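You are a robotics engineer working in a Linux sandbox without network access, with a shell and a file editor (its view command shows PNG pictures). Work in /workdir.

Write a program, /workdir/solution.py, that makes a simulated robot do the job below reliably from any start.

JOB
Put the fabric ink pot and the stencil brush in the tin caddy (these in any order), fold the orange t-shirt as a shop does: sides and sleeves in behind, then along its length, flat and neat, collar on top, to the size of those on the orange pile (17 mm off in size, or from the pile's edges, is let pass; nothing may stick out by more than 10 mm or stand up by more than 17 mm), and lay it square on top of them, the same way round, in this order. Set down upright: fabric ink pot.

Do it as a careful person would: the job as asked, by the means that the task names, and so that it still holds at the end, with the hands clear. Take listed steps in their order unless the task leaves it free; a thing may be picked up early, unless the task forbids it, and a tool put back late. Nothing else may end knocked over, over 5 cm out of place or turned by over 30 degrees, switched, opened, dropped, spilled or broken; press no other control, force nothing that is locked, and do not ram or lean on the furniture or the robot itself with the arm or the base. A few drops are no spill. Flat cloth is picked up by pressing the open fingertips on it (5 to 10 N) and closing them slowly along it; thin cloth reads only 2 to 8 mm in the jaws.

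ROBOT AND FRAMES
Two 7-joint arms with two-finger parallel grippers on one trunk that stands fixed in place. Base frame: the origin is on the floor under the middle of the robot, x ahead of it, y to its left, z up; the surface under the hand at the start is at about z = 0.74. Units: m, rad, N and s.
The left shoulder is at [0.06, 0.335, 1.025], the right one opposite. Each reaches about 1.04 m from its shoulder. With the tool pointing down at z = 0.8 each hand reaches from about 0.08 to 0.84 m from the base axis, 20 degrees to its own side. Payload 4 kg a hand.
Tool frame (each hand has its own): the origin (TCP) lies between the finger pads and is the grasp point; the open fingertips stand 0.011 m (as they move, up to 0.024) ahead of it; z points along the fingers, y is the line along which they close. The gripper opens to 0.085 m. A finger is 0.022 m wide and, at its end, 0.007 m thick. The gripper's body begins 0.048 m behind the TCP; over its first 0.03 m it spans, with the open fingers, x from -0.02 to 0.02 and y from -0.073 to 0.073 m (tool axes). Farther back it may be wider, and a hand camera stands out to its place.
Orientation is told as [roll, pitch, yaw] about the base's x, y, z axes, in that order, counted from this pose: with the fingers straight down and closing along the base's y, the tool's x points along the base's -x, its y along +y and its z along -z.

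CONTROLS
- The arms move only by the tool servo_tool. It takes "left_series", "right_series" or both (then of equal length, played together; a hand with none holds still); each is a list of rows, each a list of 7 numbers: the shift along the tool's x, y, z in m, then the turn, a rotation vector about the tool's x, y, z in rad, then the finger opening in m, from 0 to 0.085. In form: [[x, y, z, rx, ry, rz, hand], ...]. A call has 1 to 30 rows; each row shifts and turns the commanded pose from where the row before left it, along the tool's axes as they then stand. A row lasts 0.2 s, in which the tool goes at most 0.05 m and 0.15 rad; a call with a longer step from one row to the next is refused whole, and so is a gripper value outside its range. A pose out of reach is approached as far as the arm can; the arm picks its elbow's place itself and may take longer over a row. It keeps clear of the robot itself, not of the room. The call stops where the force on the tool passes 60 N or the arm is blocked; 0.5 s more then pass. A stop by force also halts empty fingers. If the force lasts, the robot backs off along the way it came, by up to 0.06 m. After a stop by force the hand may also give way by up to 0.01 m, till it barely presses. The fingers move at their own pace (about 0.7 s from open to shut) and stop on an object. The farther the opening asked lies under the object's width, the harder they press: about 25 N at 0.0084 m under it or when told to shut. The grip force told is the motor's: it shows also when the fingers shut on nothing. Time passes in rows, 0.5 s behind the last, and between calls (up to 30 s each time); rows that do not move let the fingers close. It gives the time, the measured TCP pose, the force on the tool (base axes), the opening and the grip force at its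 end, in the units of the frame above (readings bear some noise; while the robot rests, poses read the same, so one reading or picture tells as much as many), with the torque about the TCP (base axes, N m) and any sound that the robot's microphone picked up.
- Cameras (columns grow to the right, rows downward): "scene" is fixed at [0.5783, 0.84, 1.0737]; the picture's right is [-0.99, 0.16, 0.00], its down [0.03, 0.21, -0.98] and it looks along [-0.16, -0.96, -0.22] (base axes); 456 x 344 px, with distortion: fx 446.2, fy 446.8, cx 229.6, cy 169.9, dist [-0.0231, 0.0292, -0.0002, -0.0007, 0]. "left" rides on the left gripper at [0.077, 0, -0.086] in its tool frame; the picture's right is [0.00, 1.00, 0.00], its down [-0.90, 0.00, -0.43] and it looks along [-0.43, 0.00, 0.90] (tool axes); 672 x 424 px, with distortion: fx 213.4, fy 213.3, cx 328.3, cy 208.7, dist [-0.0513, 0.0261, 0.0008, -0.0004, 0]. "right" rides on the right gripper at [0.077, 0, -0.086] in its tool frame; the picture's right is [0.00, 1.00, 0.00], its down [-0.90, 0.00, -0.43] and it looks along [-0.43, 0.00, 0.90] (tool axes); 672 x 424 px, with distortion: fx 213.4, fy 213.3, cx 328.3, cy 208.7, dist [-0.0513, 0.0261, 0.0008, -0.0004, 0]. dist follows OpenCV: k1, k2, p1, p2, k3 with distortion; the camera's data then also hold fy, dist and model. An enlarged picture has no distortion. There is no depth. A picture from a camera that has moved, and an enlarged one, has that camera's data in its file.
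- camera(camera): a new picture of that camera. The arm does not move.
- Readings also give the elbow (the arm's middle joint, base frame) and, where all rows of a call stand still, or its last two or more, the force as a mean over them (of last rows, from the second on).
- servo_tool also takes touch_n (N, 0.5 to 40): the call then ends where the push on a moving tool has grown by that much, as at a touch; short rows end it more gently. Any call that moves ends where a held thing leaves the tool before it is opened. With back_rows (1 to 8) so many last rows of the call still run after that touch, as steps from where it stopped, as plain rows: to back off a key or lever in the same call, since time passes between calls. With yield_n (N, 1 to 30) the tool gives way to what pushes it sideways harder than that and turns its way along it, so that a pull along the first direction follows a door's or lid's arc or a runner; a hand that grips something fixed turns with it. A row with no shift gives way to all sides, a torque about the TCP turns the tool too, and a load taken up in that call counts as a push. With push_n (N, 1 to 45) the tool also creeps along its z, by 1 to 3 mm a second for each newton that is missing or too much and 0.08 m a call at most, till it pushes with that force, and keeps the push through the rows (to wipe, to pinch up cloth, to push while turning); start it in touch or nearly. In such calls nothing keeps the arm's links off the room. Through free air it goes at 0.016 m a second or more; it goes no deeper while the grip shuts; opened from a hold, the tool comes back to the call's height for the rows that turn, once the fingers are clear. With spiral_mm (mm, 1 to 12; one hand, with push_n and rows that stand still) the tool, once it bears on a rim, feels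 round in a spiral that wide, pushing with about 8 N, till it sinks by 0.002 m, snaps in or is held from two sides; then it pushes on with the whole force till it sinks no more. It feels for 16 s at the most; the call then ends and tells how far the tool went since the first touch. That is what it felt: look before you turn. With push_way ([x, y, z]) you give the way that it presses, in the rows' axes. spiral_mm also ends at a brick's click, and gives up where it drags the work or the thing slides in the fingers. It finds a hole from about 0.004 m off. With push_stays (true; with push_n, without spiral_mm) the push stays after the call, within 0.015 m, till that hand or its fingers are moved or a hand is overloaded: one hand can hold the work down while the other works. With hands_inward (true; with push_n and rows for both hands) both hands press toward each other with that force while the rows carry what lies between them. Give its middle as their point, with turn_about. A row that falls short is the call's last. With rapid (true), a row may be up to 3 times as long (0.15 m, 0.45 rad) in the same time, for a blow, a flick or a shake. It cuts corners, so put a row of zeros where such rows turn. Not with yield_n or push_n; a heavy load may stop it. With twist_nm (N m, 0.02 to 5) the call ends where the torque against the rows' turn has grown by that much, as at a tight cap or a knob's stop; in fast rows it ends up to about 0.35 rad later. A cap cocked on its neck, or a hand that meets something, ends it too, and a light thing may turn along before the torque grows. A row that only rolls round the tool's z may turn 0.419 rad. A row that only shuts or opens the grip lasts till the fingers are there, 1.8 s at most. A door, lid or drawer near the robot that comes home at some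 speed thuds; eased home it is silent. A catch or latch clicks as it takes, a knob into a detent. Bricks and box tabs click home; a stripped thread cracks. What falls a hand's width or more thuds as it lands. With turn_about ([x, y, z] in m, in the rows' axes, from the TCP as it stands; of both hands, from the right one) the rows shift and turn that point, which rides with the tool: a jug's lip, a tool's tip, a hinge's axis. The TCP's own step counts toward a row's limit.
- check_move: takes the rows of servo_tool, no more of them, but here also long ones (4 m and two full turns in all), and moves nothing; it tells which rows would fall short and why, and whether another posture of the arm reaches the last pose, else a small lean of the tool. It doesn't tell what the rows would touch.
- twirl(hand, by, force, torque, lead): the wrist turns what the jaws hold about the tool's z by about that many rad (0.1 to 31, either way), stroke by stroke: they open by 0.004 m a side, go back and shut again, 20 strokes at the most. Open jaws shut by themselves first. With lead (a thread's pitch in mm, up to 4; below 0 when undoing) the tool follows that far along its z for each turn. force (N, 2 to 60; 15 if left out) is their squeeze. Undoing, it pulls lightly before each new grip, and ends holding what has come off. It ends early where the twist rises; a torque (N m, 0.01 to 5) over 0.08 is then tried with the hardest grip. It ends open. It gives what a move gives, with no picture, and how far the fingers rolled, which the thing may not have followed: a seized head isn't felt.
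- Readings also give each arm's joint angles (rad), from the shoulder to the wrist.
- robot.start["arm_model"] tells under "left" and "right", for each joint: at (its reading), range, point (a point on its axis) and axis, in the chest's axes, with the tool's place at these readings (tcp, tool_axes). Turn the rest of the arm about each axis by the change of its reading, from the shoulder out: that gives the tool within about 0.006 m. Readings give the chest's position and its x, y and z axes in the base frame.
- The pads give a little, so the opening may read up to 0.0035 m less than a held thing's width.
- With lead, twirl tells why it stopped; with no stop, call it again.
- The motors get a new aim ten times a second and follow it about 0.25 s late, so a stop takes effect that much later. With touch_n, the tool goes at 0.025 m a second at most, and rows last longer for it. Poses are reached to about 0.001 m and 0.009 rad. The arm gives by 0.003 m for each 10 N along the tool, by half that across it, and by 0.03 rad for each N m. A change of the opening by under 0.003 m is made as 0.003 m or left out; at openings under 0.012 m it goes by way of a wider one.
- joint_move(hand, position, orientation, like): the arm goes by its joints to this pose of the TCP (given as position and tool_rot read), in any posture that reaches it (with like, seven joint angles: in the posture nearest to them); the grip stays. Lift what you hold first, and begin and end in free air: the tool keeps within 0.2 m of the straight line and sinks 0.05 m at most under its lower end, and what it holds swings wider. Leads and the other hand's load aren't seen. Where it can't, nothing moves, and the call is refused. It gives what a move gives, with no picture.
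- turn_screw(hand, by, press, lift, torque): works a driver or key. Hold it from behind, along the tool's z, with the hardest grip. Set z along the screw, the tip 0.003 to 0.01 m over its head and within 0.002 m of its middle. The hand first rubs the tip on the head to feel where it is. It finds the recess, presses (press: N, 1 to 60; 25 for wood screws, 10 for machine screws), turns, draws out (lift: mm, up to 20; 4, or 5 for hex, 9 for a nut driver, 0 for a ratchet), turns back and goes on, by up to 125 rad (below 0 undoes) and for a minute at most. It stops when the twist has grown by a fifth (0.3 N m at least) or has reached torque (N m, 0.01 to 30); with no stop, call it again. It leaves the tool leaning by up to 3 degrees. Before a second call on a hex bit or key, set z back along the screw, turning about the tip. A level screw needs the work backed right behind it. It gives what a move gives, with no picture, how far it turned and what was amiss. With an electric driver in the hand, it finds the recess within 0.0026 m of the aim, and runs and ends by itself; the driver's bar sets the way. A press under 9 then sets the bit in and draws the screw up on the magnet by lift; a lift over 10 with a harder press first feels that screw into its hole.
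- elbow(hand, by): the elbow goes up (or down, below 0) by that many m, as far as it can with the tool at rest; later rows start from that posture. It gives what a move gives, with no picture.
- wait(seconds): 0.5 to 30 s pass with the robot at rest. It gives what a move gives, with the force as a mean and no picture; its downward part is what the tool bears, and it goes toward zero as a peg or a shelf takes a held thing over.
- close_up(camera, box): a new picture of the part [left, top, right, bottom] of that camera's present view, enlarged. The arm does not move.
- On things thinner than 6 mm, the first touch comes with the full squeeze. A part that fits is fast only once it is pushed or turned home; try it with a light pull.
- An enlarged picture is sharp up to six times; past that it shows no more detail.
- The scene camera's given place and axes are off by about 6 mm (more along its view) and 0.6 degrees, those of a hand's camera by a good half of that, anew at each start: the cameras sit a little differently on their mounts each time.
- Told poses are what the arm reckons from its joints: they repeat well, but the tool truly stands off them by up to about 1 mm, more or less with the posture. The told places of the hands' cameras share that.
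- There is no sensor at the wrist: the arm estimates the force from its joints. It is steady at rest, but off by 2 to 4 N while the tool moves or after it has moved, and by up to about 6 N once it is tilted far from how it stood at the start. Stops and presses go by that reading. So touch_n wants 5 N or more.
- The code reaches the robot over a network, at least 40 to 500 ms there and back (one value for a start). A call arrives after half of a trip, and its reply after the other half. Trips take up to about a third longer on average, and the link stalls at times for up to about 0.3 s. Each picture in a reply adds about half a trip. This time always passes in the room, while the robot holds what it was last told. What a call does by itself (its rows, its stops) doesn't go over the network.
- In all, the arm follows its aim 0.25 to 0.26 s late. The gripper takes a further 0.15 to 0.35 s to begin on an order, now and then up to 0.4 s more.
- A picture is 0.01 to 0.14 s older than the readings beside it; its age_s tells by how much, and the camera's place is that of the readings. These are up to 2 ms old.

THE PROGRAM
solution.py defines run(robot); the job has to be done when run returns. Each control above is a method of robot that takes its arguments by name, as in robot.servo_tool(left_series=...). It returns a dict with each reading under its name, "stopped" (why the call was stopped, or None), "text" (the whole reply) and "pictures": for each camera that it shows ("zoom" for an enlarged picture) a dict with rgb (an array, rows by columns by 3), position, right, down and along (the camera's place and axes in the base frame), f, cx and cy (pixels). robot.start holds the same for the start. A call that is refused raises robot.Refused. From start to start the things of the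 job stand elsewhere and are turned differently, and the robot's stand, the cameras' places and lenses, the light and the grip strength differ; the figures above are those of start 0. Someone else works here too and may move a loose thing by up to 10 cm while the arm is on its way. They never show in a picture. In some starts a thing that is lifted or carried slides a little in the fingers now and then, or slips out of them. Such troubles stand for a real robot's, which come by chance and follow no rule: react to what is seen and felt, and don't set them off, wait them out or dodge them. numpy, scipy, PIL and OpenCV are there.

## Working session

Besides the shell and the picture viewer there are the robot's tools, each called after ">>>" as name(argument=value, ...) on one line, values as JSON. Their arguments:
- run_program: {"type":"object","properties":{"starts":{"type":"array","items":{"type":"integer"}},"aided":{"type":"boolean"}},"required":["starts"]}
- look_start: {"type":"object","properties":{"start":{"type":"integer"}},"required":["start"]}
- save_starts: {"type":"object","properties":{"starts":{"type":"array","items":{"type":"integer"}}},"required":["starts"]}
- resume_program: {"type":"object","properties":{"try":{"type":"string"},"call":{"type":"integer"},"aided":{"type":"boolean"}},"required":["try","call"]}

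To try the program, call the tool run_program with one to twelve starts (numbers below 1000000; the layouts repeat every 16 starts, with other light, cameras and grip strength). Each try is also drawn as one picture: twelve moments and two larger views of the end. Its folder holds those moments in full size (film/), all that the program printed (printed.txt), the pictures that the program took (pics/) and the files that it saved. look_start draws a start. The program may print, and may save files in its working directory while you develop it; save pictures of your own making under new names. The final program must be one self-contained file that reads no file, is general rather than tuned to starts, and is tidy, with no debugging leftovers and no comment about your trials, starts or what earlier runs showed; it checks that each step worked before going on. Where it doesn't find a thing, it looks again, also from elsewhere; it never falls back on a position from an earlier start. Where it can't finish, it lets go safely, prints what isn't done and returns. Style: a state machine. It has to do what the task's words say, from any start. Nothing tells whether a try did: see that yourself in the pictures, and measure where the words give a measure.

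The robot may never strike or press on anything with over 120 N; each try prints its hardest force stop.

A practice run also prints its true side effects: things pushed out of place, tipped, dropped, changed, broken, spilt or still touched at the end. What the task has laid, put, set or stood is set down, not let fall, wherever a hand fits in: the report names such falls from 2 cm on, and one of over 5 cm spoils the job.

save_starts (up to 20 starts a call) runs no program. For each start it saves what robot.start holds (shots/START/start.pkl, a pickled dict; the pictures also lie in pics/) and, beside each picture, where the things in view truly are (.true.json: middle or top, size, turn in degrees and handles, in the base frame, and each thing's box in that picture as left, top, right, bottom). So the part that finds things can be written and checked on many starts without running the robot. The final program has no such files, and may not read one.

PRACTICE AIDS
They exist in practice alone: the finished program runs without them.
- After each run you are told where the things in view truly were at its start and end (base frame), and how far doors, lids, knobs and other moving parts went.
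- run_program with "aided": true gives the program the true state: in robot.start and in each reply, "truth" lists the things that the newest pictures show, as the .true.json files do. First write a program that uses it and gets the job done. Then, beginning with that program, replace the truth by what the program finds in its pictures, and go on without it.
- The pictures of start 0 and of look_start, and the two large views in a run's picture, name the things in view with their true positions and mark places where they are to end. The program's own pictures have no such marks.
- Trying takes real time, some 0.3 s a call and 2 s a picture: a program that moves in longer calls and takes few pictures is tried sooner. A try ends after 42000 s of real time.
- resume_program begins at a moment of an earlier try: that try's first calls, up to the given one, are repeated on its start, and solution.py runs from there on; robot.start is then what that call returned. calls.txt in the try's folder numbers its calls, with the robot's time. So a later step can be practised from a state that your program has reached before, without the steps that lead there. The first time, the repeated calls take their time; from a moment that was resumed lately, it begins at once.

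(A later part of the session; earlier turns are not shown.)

View /workdir/tmp/m.png

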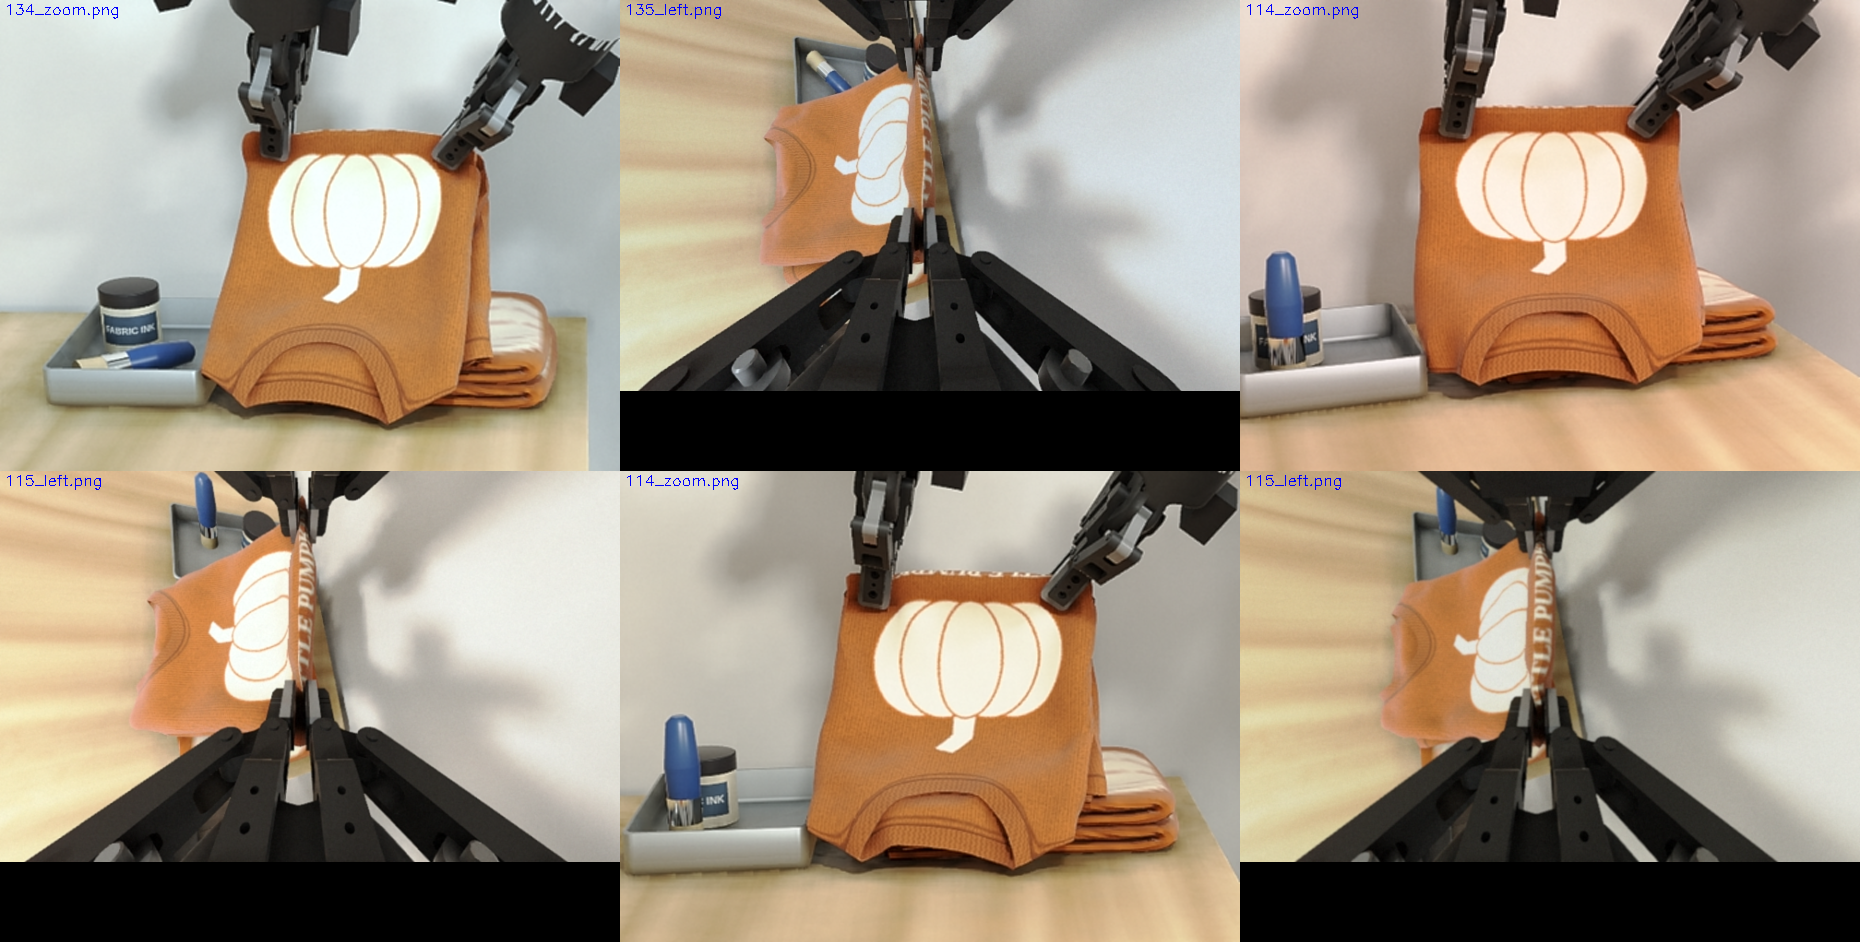

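```bash
cd /workdir
cat dev/e10.py | head -70; echo ......; sed -n 1,60p dev/e11.py
```

```text
def ori(turn=0,tilt=0,lean=0,yaw=180): return rz(turn)@rx(tilt)@ry(-lean)@down(yaw)
def at(p,R,g=None): return (tcp(p,R),R,g)
def sh(b): return thing(b,'orange t-shirt')[0]
def look(b,B=(0.38,0.8,-0.25,0.3,0.74,0.8),cams=('left','right')):
    for c in cams: b.pic(c)
    b.pic('scene'); b.zoom('scene',box(*B)); b.truth()
def lz(lean): return 0.011*np.sin(np.radians(abs(lean)))
def pair(far,near,L,fl,nl,fy=180):
    def both(x,y,z,turn=0,tilt=0,g=None,fl=fl,nl=nl,L=L,**k):
        c=np.array([x,y,z]); u=rz(turn)[:,0]
        return {far:at(c+u*L+[0,0,lz(fl)],ori(turn,tilt,fl,fy),g),near:at(c-u*L+[0,0,lz(nl)],ori(turn,tilt,nl),g),**k}
    return both
def grip(g,n=1): return {'left':(None,None,g),'right':(None,None,g),'n':n}
def widths(b,tag): print(tag,b.last['left_grip_width'],b.last['right_grip_width'])
def s1(b,yc,op=0.04):
    yf=0.088; P=pair('left','right',0.19,25,10,0)
    w=P(0.63,yf,0.85,g=op)
    b.jump('left',*w['left'][:2],30); b.jump('right',*w['right'][:2],-5)
    must(b,P(0.63,yf,0.85,g=op),P(0.63,yf,0.747,g=op,v=0.03),tag='approach')
    pinch(b,op); widths(b,'p1')
    must(b,P(0.62,0.03,0.88,12),P(0.60,0.0,1.0,45,-12,fl=20),P(0.60,yc/2,1.10,75,-30,fl=15,nl=5),P(0.68,yc,1.115,90,-40,fl=10,nl=0),P(0.79,yc,1.10,90,-40,fl=10,nl=0),v=0.03,tag='lift')
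    k=dict(fl=10,nl=0)
    must(b,P(0.77,yc,1.085,90,-40,**k),P(0.48,yc,0.795,90,-18,**k),P(0.44,yc,0.757,90,-10,**k),v=0.028,tag='lay')
    b.go(grip(0.022),P(0.43,yc,0.81,90,-10,v=0.02,**k),P(0.56,yc,0.96,90,0,0.085,fl=0,nl=0),tag='release')
    look(b,(0.38,0.8,yc-0.25,yc+0.25,0.74,0.8))
def s2(b,yc,xf,op=0.04):
    P=pair('left','right',0.19,0,0,0)
    must(b,P(xf,yc,0.83,90,g=op),P(xf,yc,0.747,90,g=op,v=0.03),tag='approach')
    pinch(b,op); widths(b,'p2')
    must(b,P(xf-0.05,yc,0.85,90),P(xf-0.13,yc,0.905,90),P(xf-0.19,yc,0.912,90),P(xf-0.17,yc,0.895,90),P(xf-0.04,yc,0.785,90,10),P(xf-0.005,yc,0.757,90,12),v=0.023,tag='lay')
    b.go(grip(0.022),P(xf+0.005,yc,0.81,90,12,v=0.02),P(0.52,yc,0.96,90,0,0.085),tag='release')
    look(b,(0.38,0.7,yc-0.25,yc+0.25,0.74,0.8))
PILE=(0.38,0.7,-0.5,-0.22,0.74,0.85)

def mid(b,xc,ym,dl,dr,l0,r0,op,sq=0,f=8):
    def P(x,y,z,turn=0,tilt=0,g=None,a=0,**k):
        c=np.array([x,y,z]); u=rz(turn)[:,0]; l=l0+a*sq*500; r=r0-a*sq*300
        return {'right':at(c+u*(dr-a*sq)+[0,0,lz(r)],ori(turn,tilt,r),g),'left':at(c-u*(dl-a*sq-0.011*np.cos(np.radians(l0)))+[0,0,lz(l)],ori(turn,tilt,l),g),**k}
    w=P(xc,ym,0.85,g=op); b.spin(left=90,right=-90)
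    b.jump('left',w['left'][0]+[0,0.14,0.03],w['left'][1],25); b.jump('right',w['right'][0]+[0,-0.14,0.03],w['right'][1],-15)
    must(b,P(xc,ym,0.85,g=op),P(xc,ym,0.751,g=op,v=0.03),tag='approach')
    pinch(b,op,f=f); widths(b,'p3')
    must(b,P(xc,ym,0.86,-5),P(xc,ym,0.92,-20,2,a=0.3),P(xc,ym-0.01,0.97,-36,5,a=0.7),P(xc+0.012,-0.06,1.005,-55,10,a=1),P(xc+0.03,-0.11,1.02,-74,15,a=1),P(xc+0.08,-0.22,1.025,-90,20,a=1),P(0.675,-0.35,1.02,-90,19,a=1),v=0.04,tag='lift'); widths(b,'hang')
    look(b,(0.55,0.78,-0.46,-0.26,0.76,1.04),())
    must(b,P(0.665,-0.36,0.99,-90,20,a=1),P(0.60,-0.36,0.935,-90,19,a=0.8),P(0.465,-0.36,0.825,-90,17,a=0.1),P(0.44,-0.36,0.802,-90,15),v=0.028,tag='lay')
    b.go(grip(0.03),P(0.417,-0.36,0.855,-90,15,v=0.02),tag='release')
    R=ori(-90,0,42)
    b.go({'left':at([0.5,0.12,0.95],ori(-90,0,25),0.085),'right':(np.array([0.536,-0.355,1.07])-R@[0.077,0,-0.086],R,0.085)},tag='away')
    look(b,PILE,('right',))
    if 'truth' in b.last: t=sh(b); print(t['corners'],t['top_z'])
def seq(b,var,fake=False):
    yc=-0.03
    s1(b,yc)
    if fake: xm=0.525; yh=yc-0.215
    else: t=sh(b); c=np.array(t['own_corners']); xm=0.5*(c[:2,0].max()-0.1665+t['neck'][0]); yh=c[:2,1].mean()
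    s2(b,yh+0.215,xm+0.093)
    if not fake: t=sh(b); c=np.array(t['own_corners']); xm=np.mean(np.array(t['corners'])[:,0]); yh=c[:2,1].mean(); print('strip',round(xm,3),c[:2,0],t['neck'][0])
    mid(b,xm,yh+0.212,*var)
ID={0:(0.4375,0.1415),1:(0.5208,0.1579),2:(0.4539,0.0742),4:(0.4544,0.0711),6:(0.5267,0.1335),11:(0.5288,0.1247),16:(0.5188,0.1611),17:(0.5328,0.1068),18:(0.4432,0.1229),20:(0.5332,0.1056),22:(0.5271,0.132),27:(0.5362,0.0885),32:(0.4515,0.0865),33:(0.5204,0.1566),34:(0.5263,0.1345),36:(0.4483,0.1043)}
def ident(robot): return min(ID,key=lambda k:np.linalg.norm(np.array(ID[k])-robot.start['left_position'][:2]))
V={0:(0.045,0.05,44,6,0.06),1:(0.045,0.05,44,6,0.07),2:(0.045,0.05,44,6,0.08),
4:(0.036,0.041,47,2,0.06),6:(0.036,0.041,47,2,0.07),11:(0.036,0.041,47,2,0.08),
16:(0.028,0.033,51,0,0.065),17:(0.028,0.033,51,0,0.075),
18:(0.056,0.06,40,12,0.07,0.016),20:(0.05,0.055,42,8,0.07,0.014)}
def run(robot):
    b=Bot(robot); s=ident(robot); print(s,V[s])
    try: clear(b); seq(b,V[s])
    except RuntimeError as e: print(e)
......
def ori(turn=0,tilt=0,lean=0,yaw=180): return rz(turn)@rx(tilt)@ry(-lean)@down(yaw)
def at(p,R,g=None): return (tcp(p,R),R,g)
def sh(b): return thing(b,'orange t-shirt')[0]
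def look(b,B=(0.38,0.8,-0.25,0.3,0.74,0.8),cams=('left','right')):
    for c in cams: b.pic(c)
    b.pic('scene'); b.zoom('scene',box(*B)); b.truth()
def lz(lean): return 0.011*np.sin(np.radians(abs(lean)))
def pair(far,near,L,fl,nl,fy=180):
    def both(x,y,z,turn=0,tilt=0,g=None,fl=fl,nl=nl,L=L,**k):
        c=np.array([x,y,z]); u=rz(turn)[:,0]
        return {far:at(c+u*L+[0,0,lz(fl)],ori(turn,tilt,fl,fy),g),near:at(c-u*L+[0,0,lz(nl)],ori(turn,tilt,nl),g),**k}
    return both
def grip(g,n=1): return {'left':(None,None,g),'right':(None,None,g),'n':n}
def widths(b,tag): print(tag,b.last['left_grip_width'],b.last['right_grip_width'])

def topview(b,y,x=0.53):
    L=ori(90,0,0,0); R=ori(90,0,0)
    return {'left':(np.array([x,y+0.06,1.10])-L@[0.077,0,-0.086],L,0.085),'right':(np.array([x,y-0.06,1.10])-R@[0.077,0,-0.086],R,0.085)}
def s1(b,yc,wh,ws,op=0.04):
    yf=-0.005+(wh+ws)/2; t0=np.degrees((ws-wh)/0.38); P=pair('left','right',0.19,25,10,0)
    w=P(0.63,yf,0.85,t0,g=op)
    b.jump('left',*w['left'][:2],30); b.jump('right',*w['right'][:2],-5)
    must(b,P(0.63,yf,0.85,t0,g=op),P(0.63,yf,0.747,t0,g=op,v=0.03),tag='approach')
    pinch(b,op); widths(b,'p1')
    must(b,P(0.62,0.03,0.88,12),P(0.61,0.015,0.94,28,-6,fl=22),P(0.60,0.0,1.0,45,-12,fl=20),P(0.60,yc/4,1.05,60,-21,fl=18,nl=8),P(0.60,yc/2,1.10,75,-30,fl=15,nl=5),P(0.68,yc,1.115,90,-40,fl=10,nl=0),P(0.79,yc,1.10,90,-40,fl=10,nl=0),v=0.03,tag='lift')
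    k=dict(fl=10,nl=0); T=90+t0
    must(b,P(0.77,yc,1.085,T,-40,**k),P(0.48,yc,0.795,T,-18,**k),P(0.44,yc,0.757,T,-10,**k),v=0.028,tag='lay')
    b.go(grip(0.022),P(0.43,yc,0.81,T,-10,v=0.02,**k),P(0.53,yc,1.02,90,0,0.085,fl=0,nl=0,L=0.15),tag='release')
    look(b,(0.38,0.8,yc-0.25,yc+0.25,0.74,0.8))
def s2(b,yc,xh,xs,op=0.04):
    P=pair('left','right',0.19,0,0,0); xf=(xh+xs)/2; T=90-np.degrees((xs-xh)/0.38)
    must(b,P(xf,yc,0.83,T,g=op),P(xf,yc,0.747,T,g=op,v=0.03),tag='approach')
    pinch(b,op); widths(b,'p2')
    must(b,P(xf-0.05,yc,0.85,T),P(xf-0.13,yc,0.90,T),P(xf-0.18,yc,0.905,T),P(xf-0.165,yc,0.89,T),P(xf-0.04,yc,0.785,T,10),P(xf-0.005,yc,0.757,T,12),v=0.023,tag='lay')
    b.go(grip(0.022),P(xf+0.005,yc,0.81,T,12,v=0.02),P(0.53,yc,1.02,90,0,0.085,L=0.15),tag='release')
    look(b,(0.38,0.7,yc-0.25,yc+0.25,0.74,0.8))
PILE=(0.38,0.7,-0.5,-0.22,0.74,0.85)
def mid(b,xc,ym,d,sq,op,l0,r0,dz,f=8):
    def P(x,y,z,turn=0,tilt=0,g=None,a=0,l=l0,r=r0,**k):
        c=np.array([x,y,z]); u=rz(turn)[:,0]
        return {'right':at(c+u*(d+0.004-a*sq)+[0,0,lz(r)],ori(turn,tilt,r),g),'left':at(c-u*(d-a*sq-0.011*np.cos(np.radians(l0)))+[0,0,lz(l)+a*dz],ori(turn,tilt,l),g),**k}
    w=P(xc,ym,0.85,g=op); b.spin(left=90,right=-90)
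    b.jump('left',w['left'][0]+[0,0.14,0.03],w['left'][1],25); b.jump('right',w['right'][0]+[0,-0.14,0.03],w['right'][1],-15)
    must(b,P(xc,ym,0.85,g=op),P(xc,ym,0.751,g=op,v=0.03),tag='approach')
    pinch(b,op,f=f); widths(b,'p3')
    l1=48; r1=max(0,(d-sq-0.028)*500); H=dict(a=1,l=l1,r=r1); m=lambda a:dict(a=a,l=l0+(l1-l0)*min(1,a*1.5),r=r0+(r1-r0)*a)
    must(b,P(xc,ym,0.86,-5,**m(0.2)),P(xc,ym,0.92,-20,2,**m(0.6)),P(xc,ym-0.01,0.975,-36,5,**H),P(xc+0.012,-0.06,1.01,-55,10,**H),P(xc+0.03,-0.11,1.03,-74,15,**H),P(xc+0.08,-0.22,1.035,-90,19,**H),P(0.68,-0.357,1.03,-90,24,**H),v=0.04,tag='lift'); widths(b,'hang')
    look(b,(0.55,0.78,-0.46,-0.26,0.76,1.04))
    E=dict(l=43,r=12)
    must(b,P(0.675,-0.36,1.0,-90,24,**H),P(0.61,-0.36,0.945,-90,19,a=0.8,l=46,r=r1+2),P(0.472,-0.36,0.825,-90,17,a=0.1,**E),P(0.447,-0.36,0.802,-90,15,**E),v=0.028,tag='lay')
    b.go(grip(0.03),P(0.424,-0.36,0.855,-90,15,v=0.02,**E),tag='release')
    b.pic('scene'); t=sh(b) if 'truth' in b.last else None
    if t: print(t['corners'],t['top_z'])
    Q=lambda z:P(0.455,-0.36,z,-90,10,a=-0.012/sq,l=48,r=21,g=0.02)
    must(b,Q(0.855),{**Q(0.805),'v':0.02},tag='pat'); b.go(grip(0.02,2),push_n=10,tag='press'); b.go(Q(0.86),tag='up')
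    R=ori(-90,0,8)
    b.go({'left':at([0.5,0.12,0.95],ori(-90,0,25),0.085),'right':(np.array([0.536,-0.36,1.08])-R@[0.077,0,-0.086],R,0.085)},tag='away')
    look(b,PILE,('right',))
    if 'truth' in b.last: t=sh(b); print(t['corners'],t['top_z'])
def seq(b,var,fake=False):
```

```bash
cd /workdir && python3 dev/mem.py 015 016 019 020 021 022 023 024 025 2>&1 | cut -c1-200
```

```text
015  0 strip neck   -1 L   88 R  -94 tipL   -8 tipR   39 | pinched neck  nan | final neck  -12 L   78 R  -85 tipL   -7 tipR   38 0.0068 0.0083 1 
015  1 strip neck   -5 L   88 R  -95 tipL  -18 tipR   41 | pinched neck  nan | final neck   -5 L   97 R  -98 tipL   -1 tipR   36 0.0065 0.0082 1 
015  3 strip neck   -2 L   96 R  -93 tipL  -38 tipR   43 | pinched neck  nan | final neck    6 L   95 R -107 tipL    1 tipR   18 0.0072 0.008 1 
015  8 strip neck   17 L   57 R  -95 tipL  -32 tipR   30 | pinched neck  nan | final neck   18 L   93 R -106 tipL  -19 tipR   18 0.0085 0.0061 2 
015  9 strip neck    7 L   52 R -109 tipL  -46 tipR   25 | pinched neck  nan | final neck   -2 L   99 R  -99 tipL    3 tipR   22 0.007 0.007 2 
015 13 strip neck   -2 L   96 R -104 tipL  -44 tipR   37 | pinched neck  nan | final neck    1 L  105 R -106 tipL    4 tipR   16 0.0059 0.0059 1 
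016  2 strip neck   -4 L   74 R  -97 tipL  -15 tipR   47 | pinched neck  nan | final neck    4 L  100 R -101 tipL    1 tipR   28 0.0065 0.0083 1 ((0.004, 0.004), 0.0476, (0.016, 0.022, 0.016))
016  6 strip neck   12 L   78 R  -80 tipL  -48 tipR   47 | pinched neck  nan | final neck    1 L  104 R -101 tipL  -27 tipR   29 0.0072 0.0072 2 ((0.004, 0.016), 0.056, (0.016, 0.008, 0.016))
016 21 strip neck    0 L   77 R  -78 tipL  -67 tipR   42 | pinched neck  nan | final neck    5 L  106 R  -91 tipL  -18 tipR   38 0.0087 0.0084 1 ((0.004, 0.016), 0.0476, (0.016, 0.008, 0.016))
020  0 strip neck   16 L   84 R -108 tipL  -64 tipR   26 | pinched neck  nan | final neck    0 L   74 R  -99 tipL   12 tipR   20 0.0061 0.0065 1 
020  1 strip neck   -2 L  106 R  -97 tipL  -34 tipR   51 | pinched neck  nan | final neck   -7 L  114 R  -98 tipL   12 tipR   35 0.0065 0.0071 1 
020  2 strip neck    9 L   53 R -100 tipL  -63 tipR   50 | pinched neck  nan | final neck   -6 L  109 R  -98 tipL   24 tipR   30 0.0048 0.0077 1 
020  4 strip neck    5 L   88 R  -96 tipL  -53 tipR   44 | pinched neck  nan | final neck    0 L   96 R -107 tipL    5 tipR   13 0.0068 0.0073 1 
020  5 strip neck    4 L   97 R  -98 tipL  -45 tipR   46 | pinched neck  nan | final neck   16 L   90 R -100 tipL    2 tipR    6 0.0072 0.0076 2 
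020  6 strip neck    4 L   88 R  -97 tipL  -24 tipR   42 | pinched neck  nan | final neck    6 L  107 R -109 tipL   -6 tipR   25 0.008 0.006 2 
020 10 strip neck    4 L   97 R  -93 tipL  -53 tipR   46 | pinched neck  nan | final neck   11 L   99 R -104 tipL  -17 tipR   12 0.0068 0.0065 2 
020 11 strip neck   -3 L  106 R  -97 tipL  -28 tipR   44 | pinched neck  nan | final neck  -22 L  134 R  -98 tipL   35 tipR   40 0.0048 0.0084 1 
020 15 strip neck   11 L   81 R  -99 tipL  -75 tipR   42 | pinched neck  nan | final neck   -2 L   90 R  -99 tipL   13 tipR   22 0.0056 0.0048 1 
021  0 strip neck    8 L   94 R -106 tipL  -48 tipR   30 | pinched neck    9 | final neck    7 L  100 R -111 tipL  -10 tipR   19 0.0068 0.0068 3 (0.062, -0.064, 0.025)
021  1 strip neck   -1 L   95 R  -95 tipL  -32 tipR   38 | pinched neck   -2 | final neck   -3 L  106 R  -91 tipL   10 tipR   14 0.0075 0.0071 1 (0.07, -0.07, 0.02)
021  2 strip neck   -2 L   98 R  -78 tipL  -31 tipR   49 | pinched neck   -6 | final neck  -10 L  124 R  -90 tipL    6 tipR   22 0.008 0.0077 1 (0.07, -0.07, 0.028)
021  3 strip neck    7 L   88 R -105 tipL  -42 tipR   31 | pinched neck   11 | final neck    3 L   95 R -109 tipL   -0 tipR    6 0.0072 0.0083 1 (0.07, -0.07, 0.02)
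021  4 strip neck    2 L   97 R  -97 tipL  -39 tipR   44 | pinched neck   -3 | final neck  -10 L  113 R -107 tipL   21 tipR   24 0.0068 0.0079 1 (0.07, -0.07, 0.028)
021  5 strip neck   -1 L  104 R  -92 tipL  -35 tipR   43 | pinched neck   -2 | final neck   -4 L  112 R  -98 tipL   11 tipR    2 0.0064 0.0072 1 (0.07, -0.07, 0.028)
021  6 strip neck    0 L   96 R  -99 tipL  -35 tipR   41 | pinched neck   -5 | final neck   -2 L   90 R -108 tipL   28 tipR   13 0.0076 0.0068 3 (0.062, -0.064, 0.025)
021  8 strip neck   -0 L   90 R  -93 tipL  -36 tipR   45 | pinched neck   -1 | final neck  -10 L  117 R  -98 tipL    4 tipR   27 0.0065 0.0065 1 (0.062, -0.064, 0.018)
021 10 strip neck    0 L  103 R  -98 tipL  -34 tipR   44 | pinched neck    2 | final neck  -10 L   99 R -103 tipL    6 tipR   25 0.0076 0.0068 3 (0.062, -0.064, 0.025)
021 11 strip neck   -3 L  100 R  -94 tipL  -32 tipR   50 | pinched neck  -13 | final neck   -9 L  106 R -102 tipL   12 tipR   26 0.0064 0.0072 1 (0.062, -0.064, 0.018)
021 13 strip neck    0 L   95 R  -94 tipL  -30 tipR   44 | pinched neck  -16 | final neck  -32 L  123 R  -53 tipL   29 tipR   34 0.0059 0.0074 3 (0.062, -0.064, 0.018)
021 14 strip neck    6 L   97 R -101 tipL  -46 tipR   40 | pinched neck   -3 | final neck   -7 L  109 R -108 tipL    7 tipR   22 0.0064 0.006 1 (0.07, -0.07, 0.02)
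022  0 strip neck    7 L   89 R -104 tipL  -38 tipR   28 | pinched neck   -4 | final neck   -5 L  115 R -109 tipL    3 tipR   21 0.0065 0.0072 1 (0.02, 15)
022  1 strip neck   -3 L   93 R  -94 tipL  -32 tipR   44 | pinched neck   -8 | final neck    0 L  113 R  -98 tipL   50 tipR   10 0.0068 0.0068 1 (0.0, 0)
022  2 strip neck   -4 L  105 R  -91 tipL  -23 tipR   42 | pinched neck  -11 | final neck   -3 L  112 R  -98 tipL   29 tipR   37 0.0083 0.0077 1 (0.02, 15)
022  3 strip neck    9 L   89 R -107 tipL  -45 tipR   33 | pinched neck   16 | final neck   15 L  105 R -110 tipL   -2 tipR    6 0.008 0.0072 1 (0.0, 0)
022  4 strip neck    1 L   97 R  -96 tipL  -40 tipR   37 | pinched neck   -5 | final neck   -3 L  115 R -108 tipL    8 tipR   21 0.0068 0.0077 1 (0.02, 0)
022  6 strip neck   -4 L  101 R  -91 tipL  -22 tipR   43 | pinched neck  -14 | final neck  -14 L  108 R  -97 tipL   74 tipR   34 0.0064 0.0068 1 (0.02, 15)
022  7 strip neck    3 L   96 R  -94 tipL  -45 tipR   35 | pinched neck   -3 | final neck   -4 L  108 R -105 tipL    5 tipR   11 0.0065 0.0068 1 (0.02, 0)
022  8 strip neck    2 L   87 R  -98 tipL  -38 tipR   36 | pinched neck   -5 | final neck   -2 L  105 R  -98 tipL   14 tipR   33 0.0082 0.0071 1 (0.036, 0)
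022 10 strip neck   -3 L  106 R  -94 tipL  -33 tipR   43 | pinched neck   -5 | final neck   -3 L  107 R  -98 tipL    2 tipR   12 0.0068 0.0068 1 (0.02, 0)
022 11 strip neck   -2 L  101 R  -96 tipL  -29 tipR   47 | pinched neck   -9 | final neck   -3 L  124 R -114 tipL   23 tipR   18 0.0068 0.0072 1 (0.0, 0)
022 14 strip neck    7 L   80 R -106 tipL  -46 tipR   34 | pinched neck   10 | final neck   12 L  110 R -107 tipL   -4 tipR   21 0.0064 0.0068 1 (0.036, 0)
023  0 strip neck   10 L   77 R  -87 tipL  -85 tipR   55 | pinched neck   26 | final neck   19 L   75 R  -95 tipL  -46 tipR   16 0.0076 0.0076 3 ('T2', 'straight')
023  1 strip neck   -1 L   84 R  -84 tipL  -60 tipR   63 | pinched neck  -11 | final neck    1 L  120 R  -93 tipL    5 tipR   42 0.0068 0.0075 1 ('T1', 'left')
023  2 strip neck   10 L   77 R  -98 tipL  -69 tipR   45 | pinched neck    8 | final neck   15 L   91 R  -94 tipL   -8 tipR   15 0.0068 0.0048 3 ('T1', 'turn')
023  3 strip neck    7 L   79 R  -85 tipL  -76 tipR   57 | pinched neck    9 | final neck   18 L   93 R  -98 tipL  -48 tipR   44 0.0072 0.0077 1 ('T2', 'straight')
023  4 strip neck   -1 L   90 R  -76 tipL  -63 tipR   63 | pinched neck   -6 | final neck   -2 L  107 R  -77 tipL    3 tipR   30 0.0068 0.0084 1 ('T1', 'left')
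023  5 strip neck   12 L   77 R  -99 tipL  -69 tipR   43 | pinched neck    5 | final neck   -3 L  100 R  -94 tipL    3 tipR   38 0.0064 0.0068 1 ('T1', 'left')
023  6 strip neck    6 L   81 R  -96 tipL  -32 tipR   46 | pinched neck   -3 | final neck    3 L  102 R -106 tipL   -8 tipR   30 0.0072 0.0068 3 ('T1', 'straight')
023  7 strip neck    3 L   85 R  -87 tipL  -58 tipR   45 | pinched neck  -11 | final neck  -10 L  101 R  -91 tipL   11 tipR   41 0.0073 0.0083 1 ('T1', 'straight')
023  9 strip neck   -0 L   87 R  -90 tipL  -63 tipR   57 | pinched neck    9 | final neck    2 L   97 R  -92 tipL   -3 tipR   40 0.0061 0.0067 1 ('T1', 'turn')
023 10 strip neck    6 L   55 R  -90 tipL  -78 tipR   60 | pinched neck   -5 | final neck    3 L  106 R  -97 tipL   -9 tipR   52 0.0059 0.0072 1 ('T2', 'straight')
023 11 strip neck    2 L   81 R  -85 tipL  -22 tipR   53 | pinched neck   -6 | final neck    0 L  104 R  -95 tipL    5 tipR   52 0.0068 0.0072 1 ('T1', 'turn')
023 13 strip neck    8 L   53 R  -99 tipL  -52 tipR   46 | pinched neck    3 | final neck    5 L   94 R  -99 tipL   -8 tipR   33 0.007 0.0062 3 ('T1', 'straight')
024  0 strip neck    7 L   78 R  -77 tipL  -68 tipR   48 | pinched neck    1 | final neck    4 L  118 R -114 tipL   18 tipR   19 0.0076 0.0076 1 (0.135, 0.32, 0.5, 0.5)
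024  1 strip neck    1 L   89 R  -83 tipL  -63 tipR   53 | pinched neck   -7 | final neck    4 L  107 R  -95 tipL    2 tipR   41 0.0068 0.0075 1 (0.135, 0.32, 0.0, 1.0)
024  2 strip neck   -0 L   88 R  -87 tipL  -56 tipR   51 | pinched neck  -10 | final neck  -13 L  127 R  -98 tipL   18 tipR   48 0.0065 0.0077 1 (0.135, 0.32, 0.5, 0.5)
024  3 strip neck    6 L   87 R  -96 tipL  -57 tipR   44 | pinched neck    9 | final neck   11 L  110 R -100 tipL   -6 tipR   26 0.0067 0.0072 1 (0.135, 0.32, 0.0, 0.5)
024  4 strip neck   -3 L   87 R  -71 tipL  -57 tipR   64 | pinched neck  -20 | final neck  -15 L  110 R  -76 tipL   -2 tipR   55 0.0068 0.0079 1 (0.152, 0.3, 0.0, 0.5)
024  5 strip neck    7 L   78 R  -85 tipL  -30 tipR   44 | pinched neck    3 | final neck    1 L  117 R  -99 tipL    3 tipR   37 0.0072 0.008 1 (0.135, 0.32, 0.0, 0.5)
024  6 strip neck   -3 L   88 R  -74 tipL  -56 tipR   61 | pinched neck  -18 | final neck   -7 L  127 R -105 tipL   14 tipR   28 0.0068 0.0084 1 (0.135, 0.32, 0.0, 0.0)
024  7 strip neck    9 L   79 R  -86 tipL  -72 tipR   45 | pinched neck   11 | final neck   11 L   93 R  -99 tipL   12 tipR   28 0.0068 0.0075 1 (0.135, 0.32, 0.0, 1.0)
024  9 strip neck   -2 L   90 R  -83 tipL  -52 tipR   62 | pinched neck   -1 | final neck    2 L  114 R -106 tipL  -13 tipR   37 0.007 0.0077 1 (0.135, 0.32, 0.0, 0.0)
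024 10 strip neck    9 L   74 R  -97 tipL  -67 tipR   47 | pinched neck   -5 | final neck   -8 L  103 R -108 tipL   23 tipR   29 0.0059 0.0076 1 (0.152, 0.3, 0.0, 0.5)
024 11 strip neck    3 L   89 R  -85 tipL  -47 tipR   44 | pinched neck   -7 | final neck    0 L  107 R  -99 tipL  -18 tipR   34 0.006 0.0076 1 (0.115, 0.34, 0.0, 0.5)
024 13 strip neck    4 L   81 R  -86 tipL  -70 tipR   53 | pinched neck    0 | final neck    8 L   98 R  -99 tipL   -9 tipR    3 0.0059 0.0082 1 (0.115, 0.34, 0.0, 0.5)
025  0 strip neck    5 L   86 R  -76 tipL  -67 tipR   50 | pinched neck    3 | final neck    2 L  109 R -107 tipL  -19 tipR   11 0.0079 0.0068 1 ('rapid', 0.0, 0.222)
025  1 strip neck    4 L   78 R  -85 tipL  -67 tipR   53 | pinched neck   -4 | final neck   19 L   56 R -116 tipL  -36 tipR   10 0.0068 0.0082 1 ('pivot', 0.0, 0.17)
025  2 strip neck   10 L   53 R -100 tipL  -58 tipR   41 | pinched neck   -2 | final neck    8 L  116 R -101 tipL  -17 tipR   38 0.008 0.008 1 ('hop', 0.35, 0.222)
025  3 strip neck    3 L   89 R  -84 tipL  -61 tipR   58 | pinched neck    9 | final neck   10 L  114 R -108 tipL  -14 tipR   13 0.0067 0.0072 1 ('hop', 0.0, 0.222)
025  4 strip neck    6 L   87 R  -77 tipL  -71 tipR   49 | pinched neck    4 | final neck   33 L   56 R -113 tipL  -63 tipR    9 0.0079 0.0073 1 ('pivot', 0.0, 0.145)
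025  5 strip neck   11 L   79 R  -98 tipL  -70 tipR   42 | pinched neck    5 | final neck    8 L  100 R -101 tipL  -20 tipR   34 0.0068 0.0068 1 ('hop', 0.35, 0.222)
025  6 strip neck    1 L   90 R  -89 tipL  -54 tipR   51 | pinched neck   -8 | final neck    3 L  112 R  -99 tipL    2 tipR   29 0.006 0.0068 1 ('light', 0.0, 0.195)
025  7 strip neck    1 L   86 R  -80 tipL  -66 tipR   62 | pinched neck    7 | final neck   -6 L  123 R  -98 tipL   79 tipR   44 0.0083 0.0075 1 ('hop', 0.0, 0.222)
025  9 strip neck   -4 L   94 R  -80 tipL  -53 tipR   65 | pinched neck   -1 | final neck   23 L   56 R  -97 tipL  -56 tipR   29 0.007 0.0077 1 ('pivot', 0.0, 0.145)
025 10 strip neck   10 L   53 R  -97 tipL  -66 tipR   46 | pinched neck    7 | final neck    7 L  106 R -110 tipL  -23 tipR   21 0.0049 0.0068 1 ('light', 0.0, 0.195)
025 11 strip neck    1 L   78 R  -84 tipL  -67 tipR   61 | pinched neck   -6 | final neck   -7 L  125 R  -97 tipL   35 tipR   39 0.0072 0.008 1 ('rapid', 0.0, 0.222)
025 13 strip neck    2 L   78 R  -87 tipL  -68 tipR   60 | pinched neck    0 | final neck   20 L   93 R -105 tipL  -29 tipR   15 0.0066 0.0082 1 ('pivot', 0.0, 0.17)
```

```bash
cd /workdir && for s in 0 1 2 4 6 11 16 17 18 20; do echo "== $s: $(grep -h '^p3\|^strip\|^\[\[' runs/012_start$s/printed.txt | tr '\n' ' ' | cut -c1-300)"; done; python3 dev/ev.py 012 0
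```

```text
== 0: strip 0.526 [0.498 0.552] 0.531 p3 0.0065 0.0079 [[0.632, -0.285, 0.8], [0.431, -0.283, 0.806], [0.418, -0.448, 0.801], [0.626, -0.461, 0.79]] 0.818 
== 1: strip 0.519 [0.485 0.544] 0.525 p3 0.0065 0.0071 [[0.623, -0.281, 0.8], [0.427, -0.276, 0.806], [0.412, -0.43, 0.803], [0.613, -0.464, 0.797]] 0.824 
== 2: strip 0.524 [0.483 0.542] 0.514 p3 0.008 0.0071 [[0.618, -0.452, 0.789], [0.605, -0.256, 0.801], [0.417, -0.278, 0.803], [0.415, -0.434, 0.802]] 0.824 
== 4: strip 0.525 [0.489 0.566] 0.532 p3 0.0068 0.0073 [[0.633, -0.287, 0.803], [0.433, -0.281, 0.81], [0.418, -0.445, 0.794], [0.617, -0.468, 0.798]] 0.819 
== 6: strip 0.523 [0.483 0.547] 0.525 p3 0.0056 0.0076 [[0.628, -0.288, 0.801], [0.425, -0.281, 0.808], [0.413, -0.437, 0.796], [0.609, -0.469, 0.78]] 0.825 
== 11: strip 0.52 [0.484 0.544] 0.527 p3 0.0072 0.0072 [[0.615, -0.455, 0.802], [0.6, -0.259, 0.789], [0.414, -0.283, 0.808], [0.423, -0.447, 0.793]] 0.823 
== 16: strip 0.525 [0.485 0.549] 0.529 p3 0.0052 0.0071 [[0.624, -0.268, 0.805], [0.424, -0.28, 0.802], [0.417, -0.445, 0.794], [0.614, -0.466, 0.796]] 0.821 
== 17: strip 0.525 [0.49  0.549] 0.527 p3 0.0072 0.0076 [[0.615, -0.462, 0.795], [0.608, -0.257, 0.795], [0.415, -0.276, 0.807], [0.414, -0.449, 0.792]] 0.819 
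== 18: strip 0.529 [0.488 0.567] 0.532 p3 0.0068 0.0095 [[0.621, -0.448, 0.79], [0.614, -0.263, 0.79], [0.426, -0.272, 0.808], [0.417, -0.444, 0.798]] 0.816 
== 20: strip 0.523 [0.489 0.547] 0.527 p3 0.0069 0.0073 [[0.622, -0.457, 0.798], [0.607, -0.254, 0.789], [0.428, -0.276, 0.804], [0.426, -0.449, 0.805]] 0.824 
```

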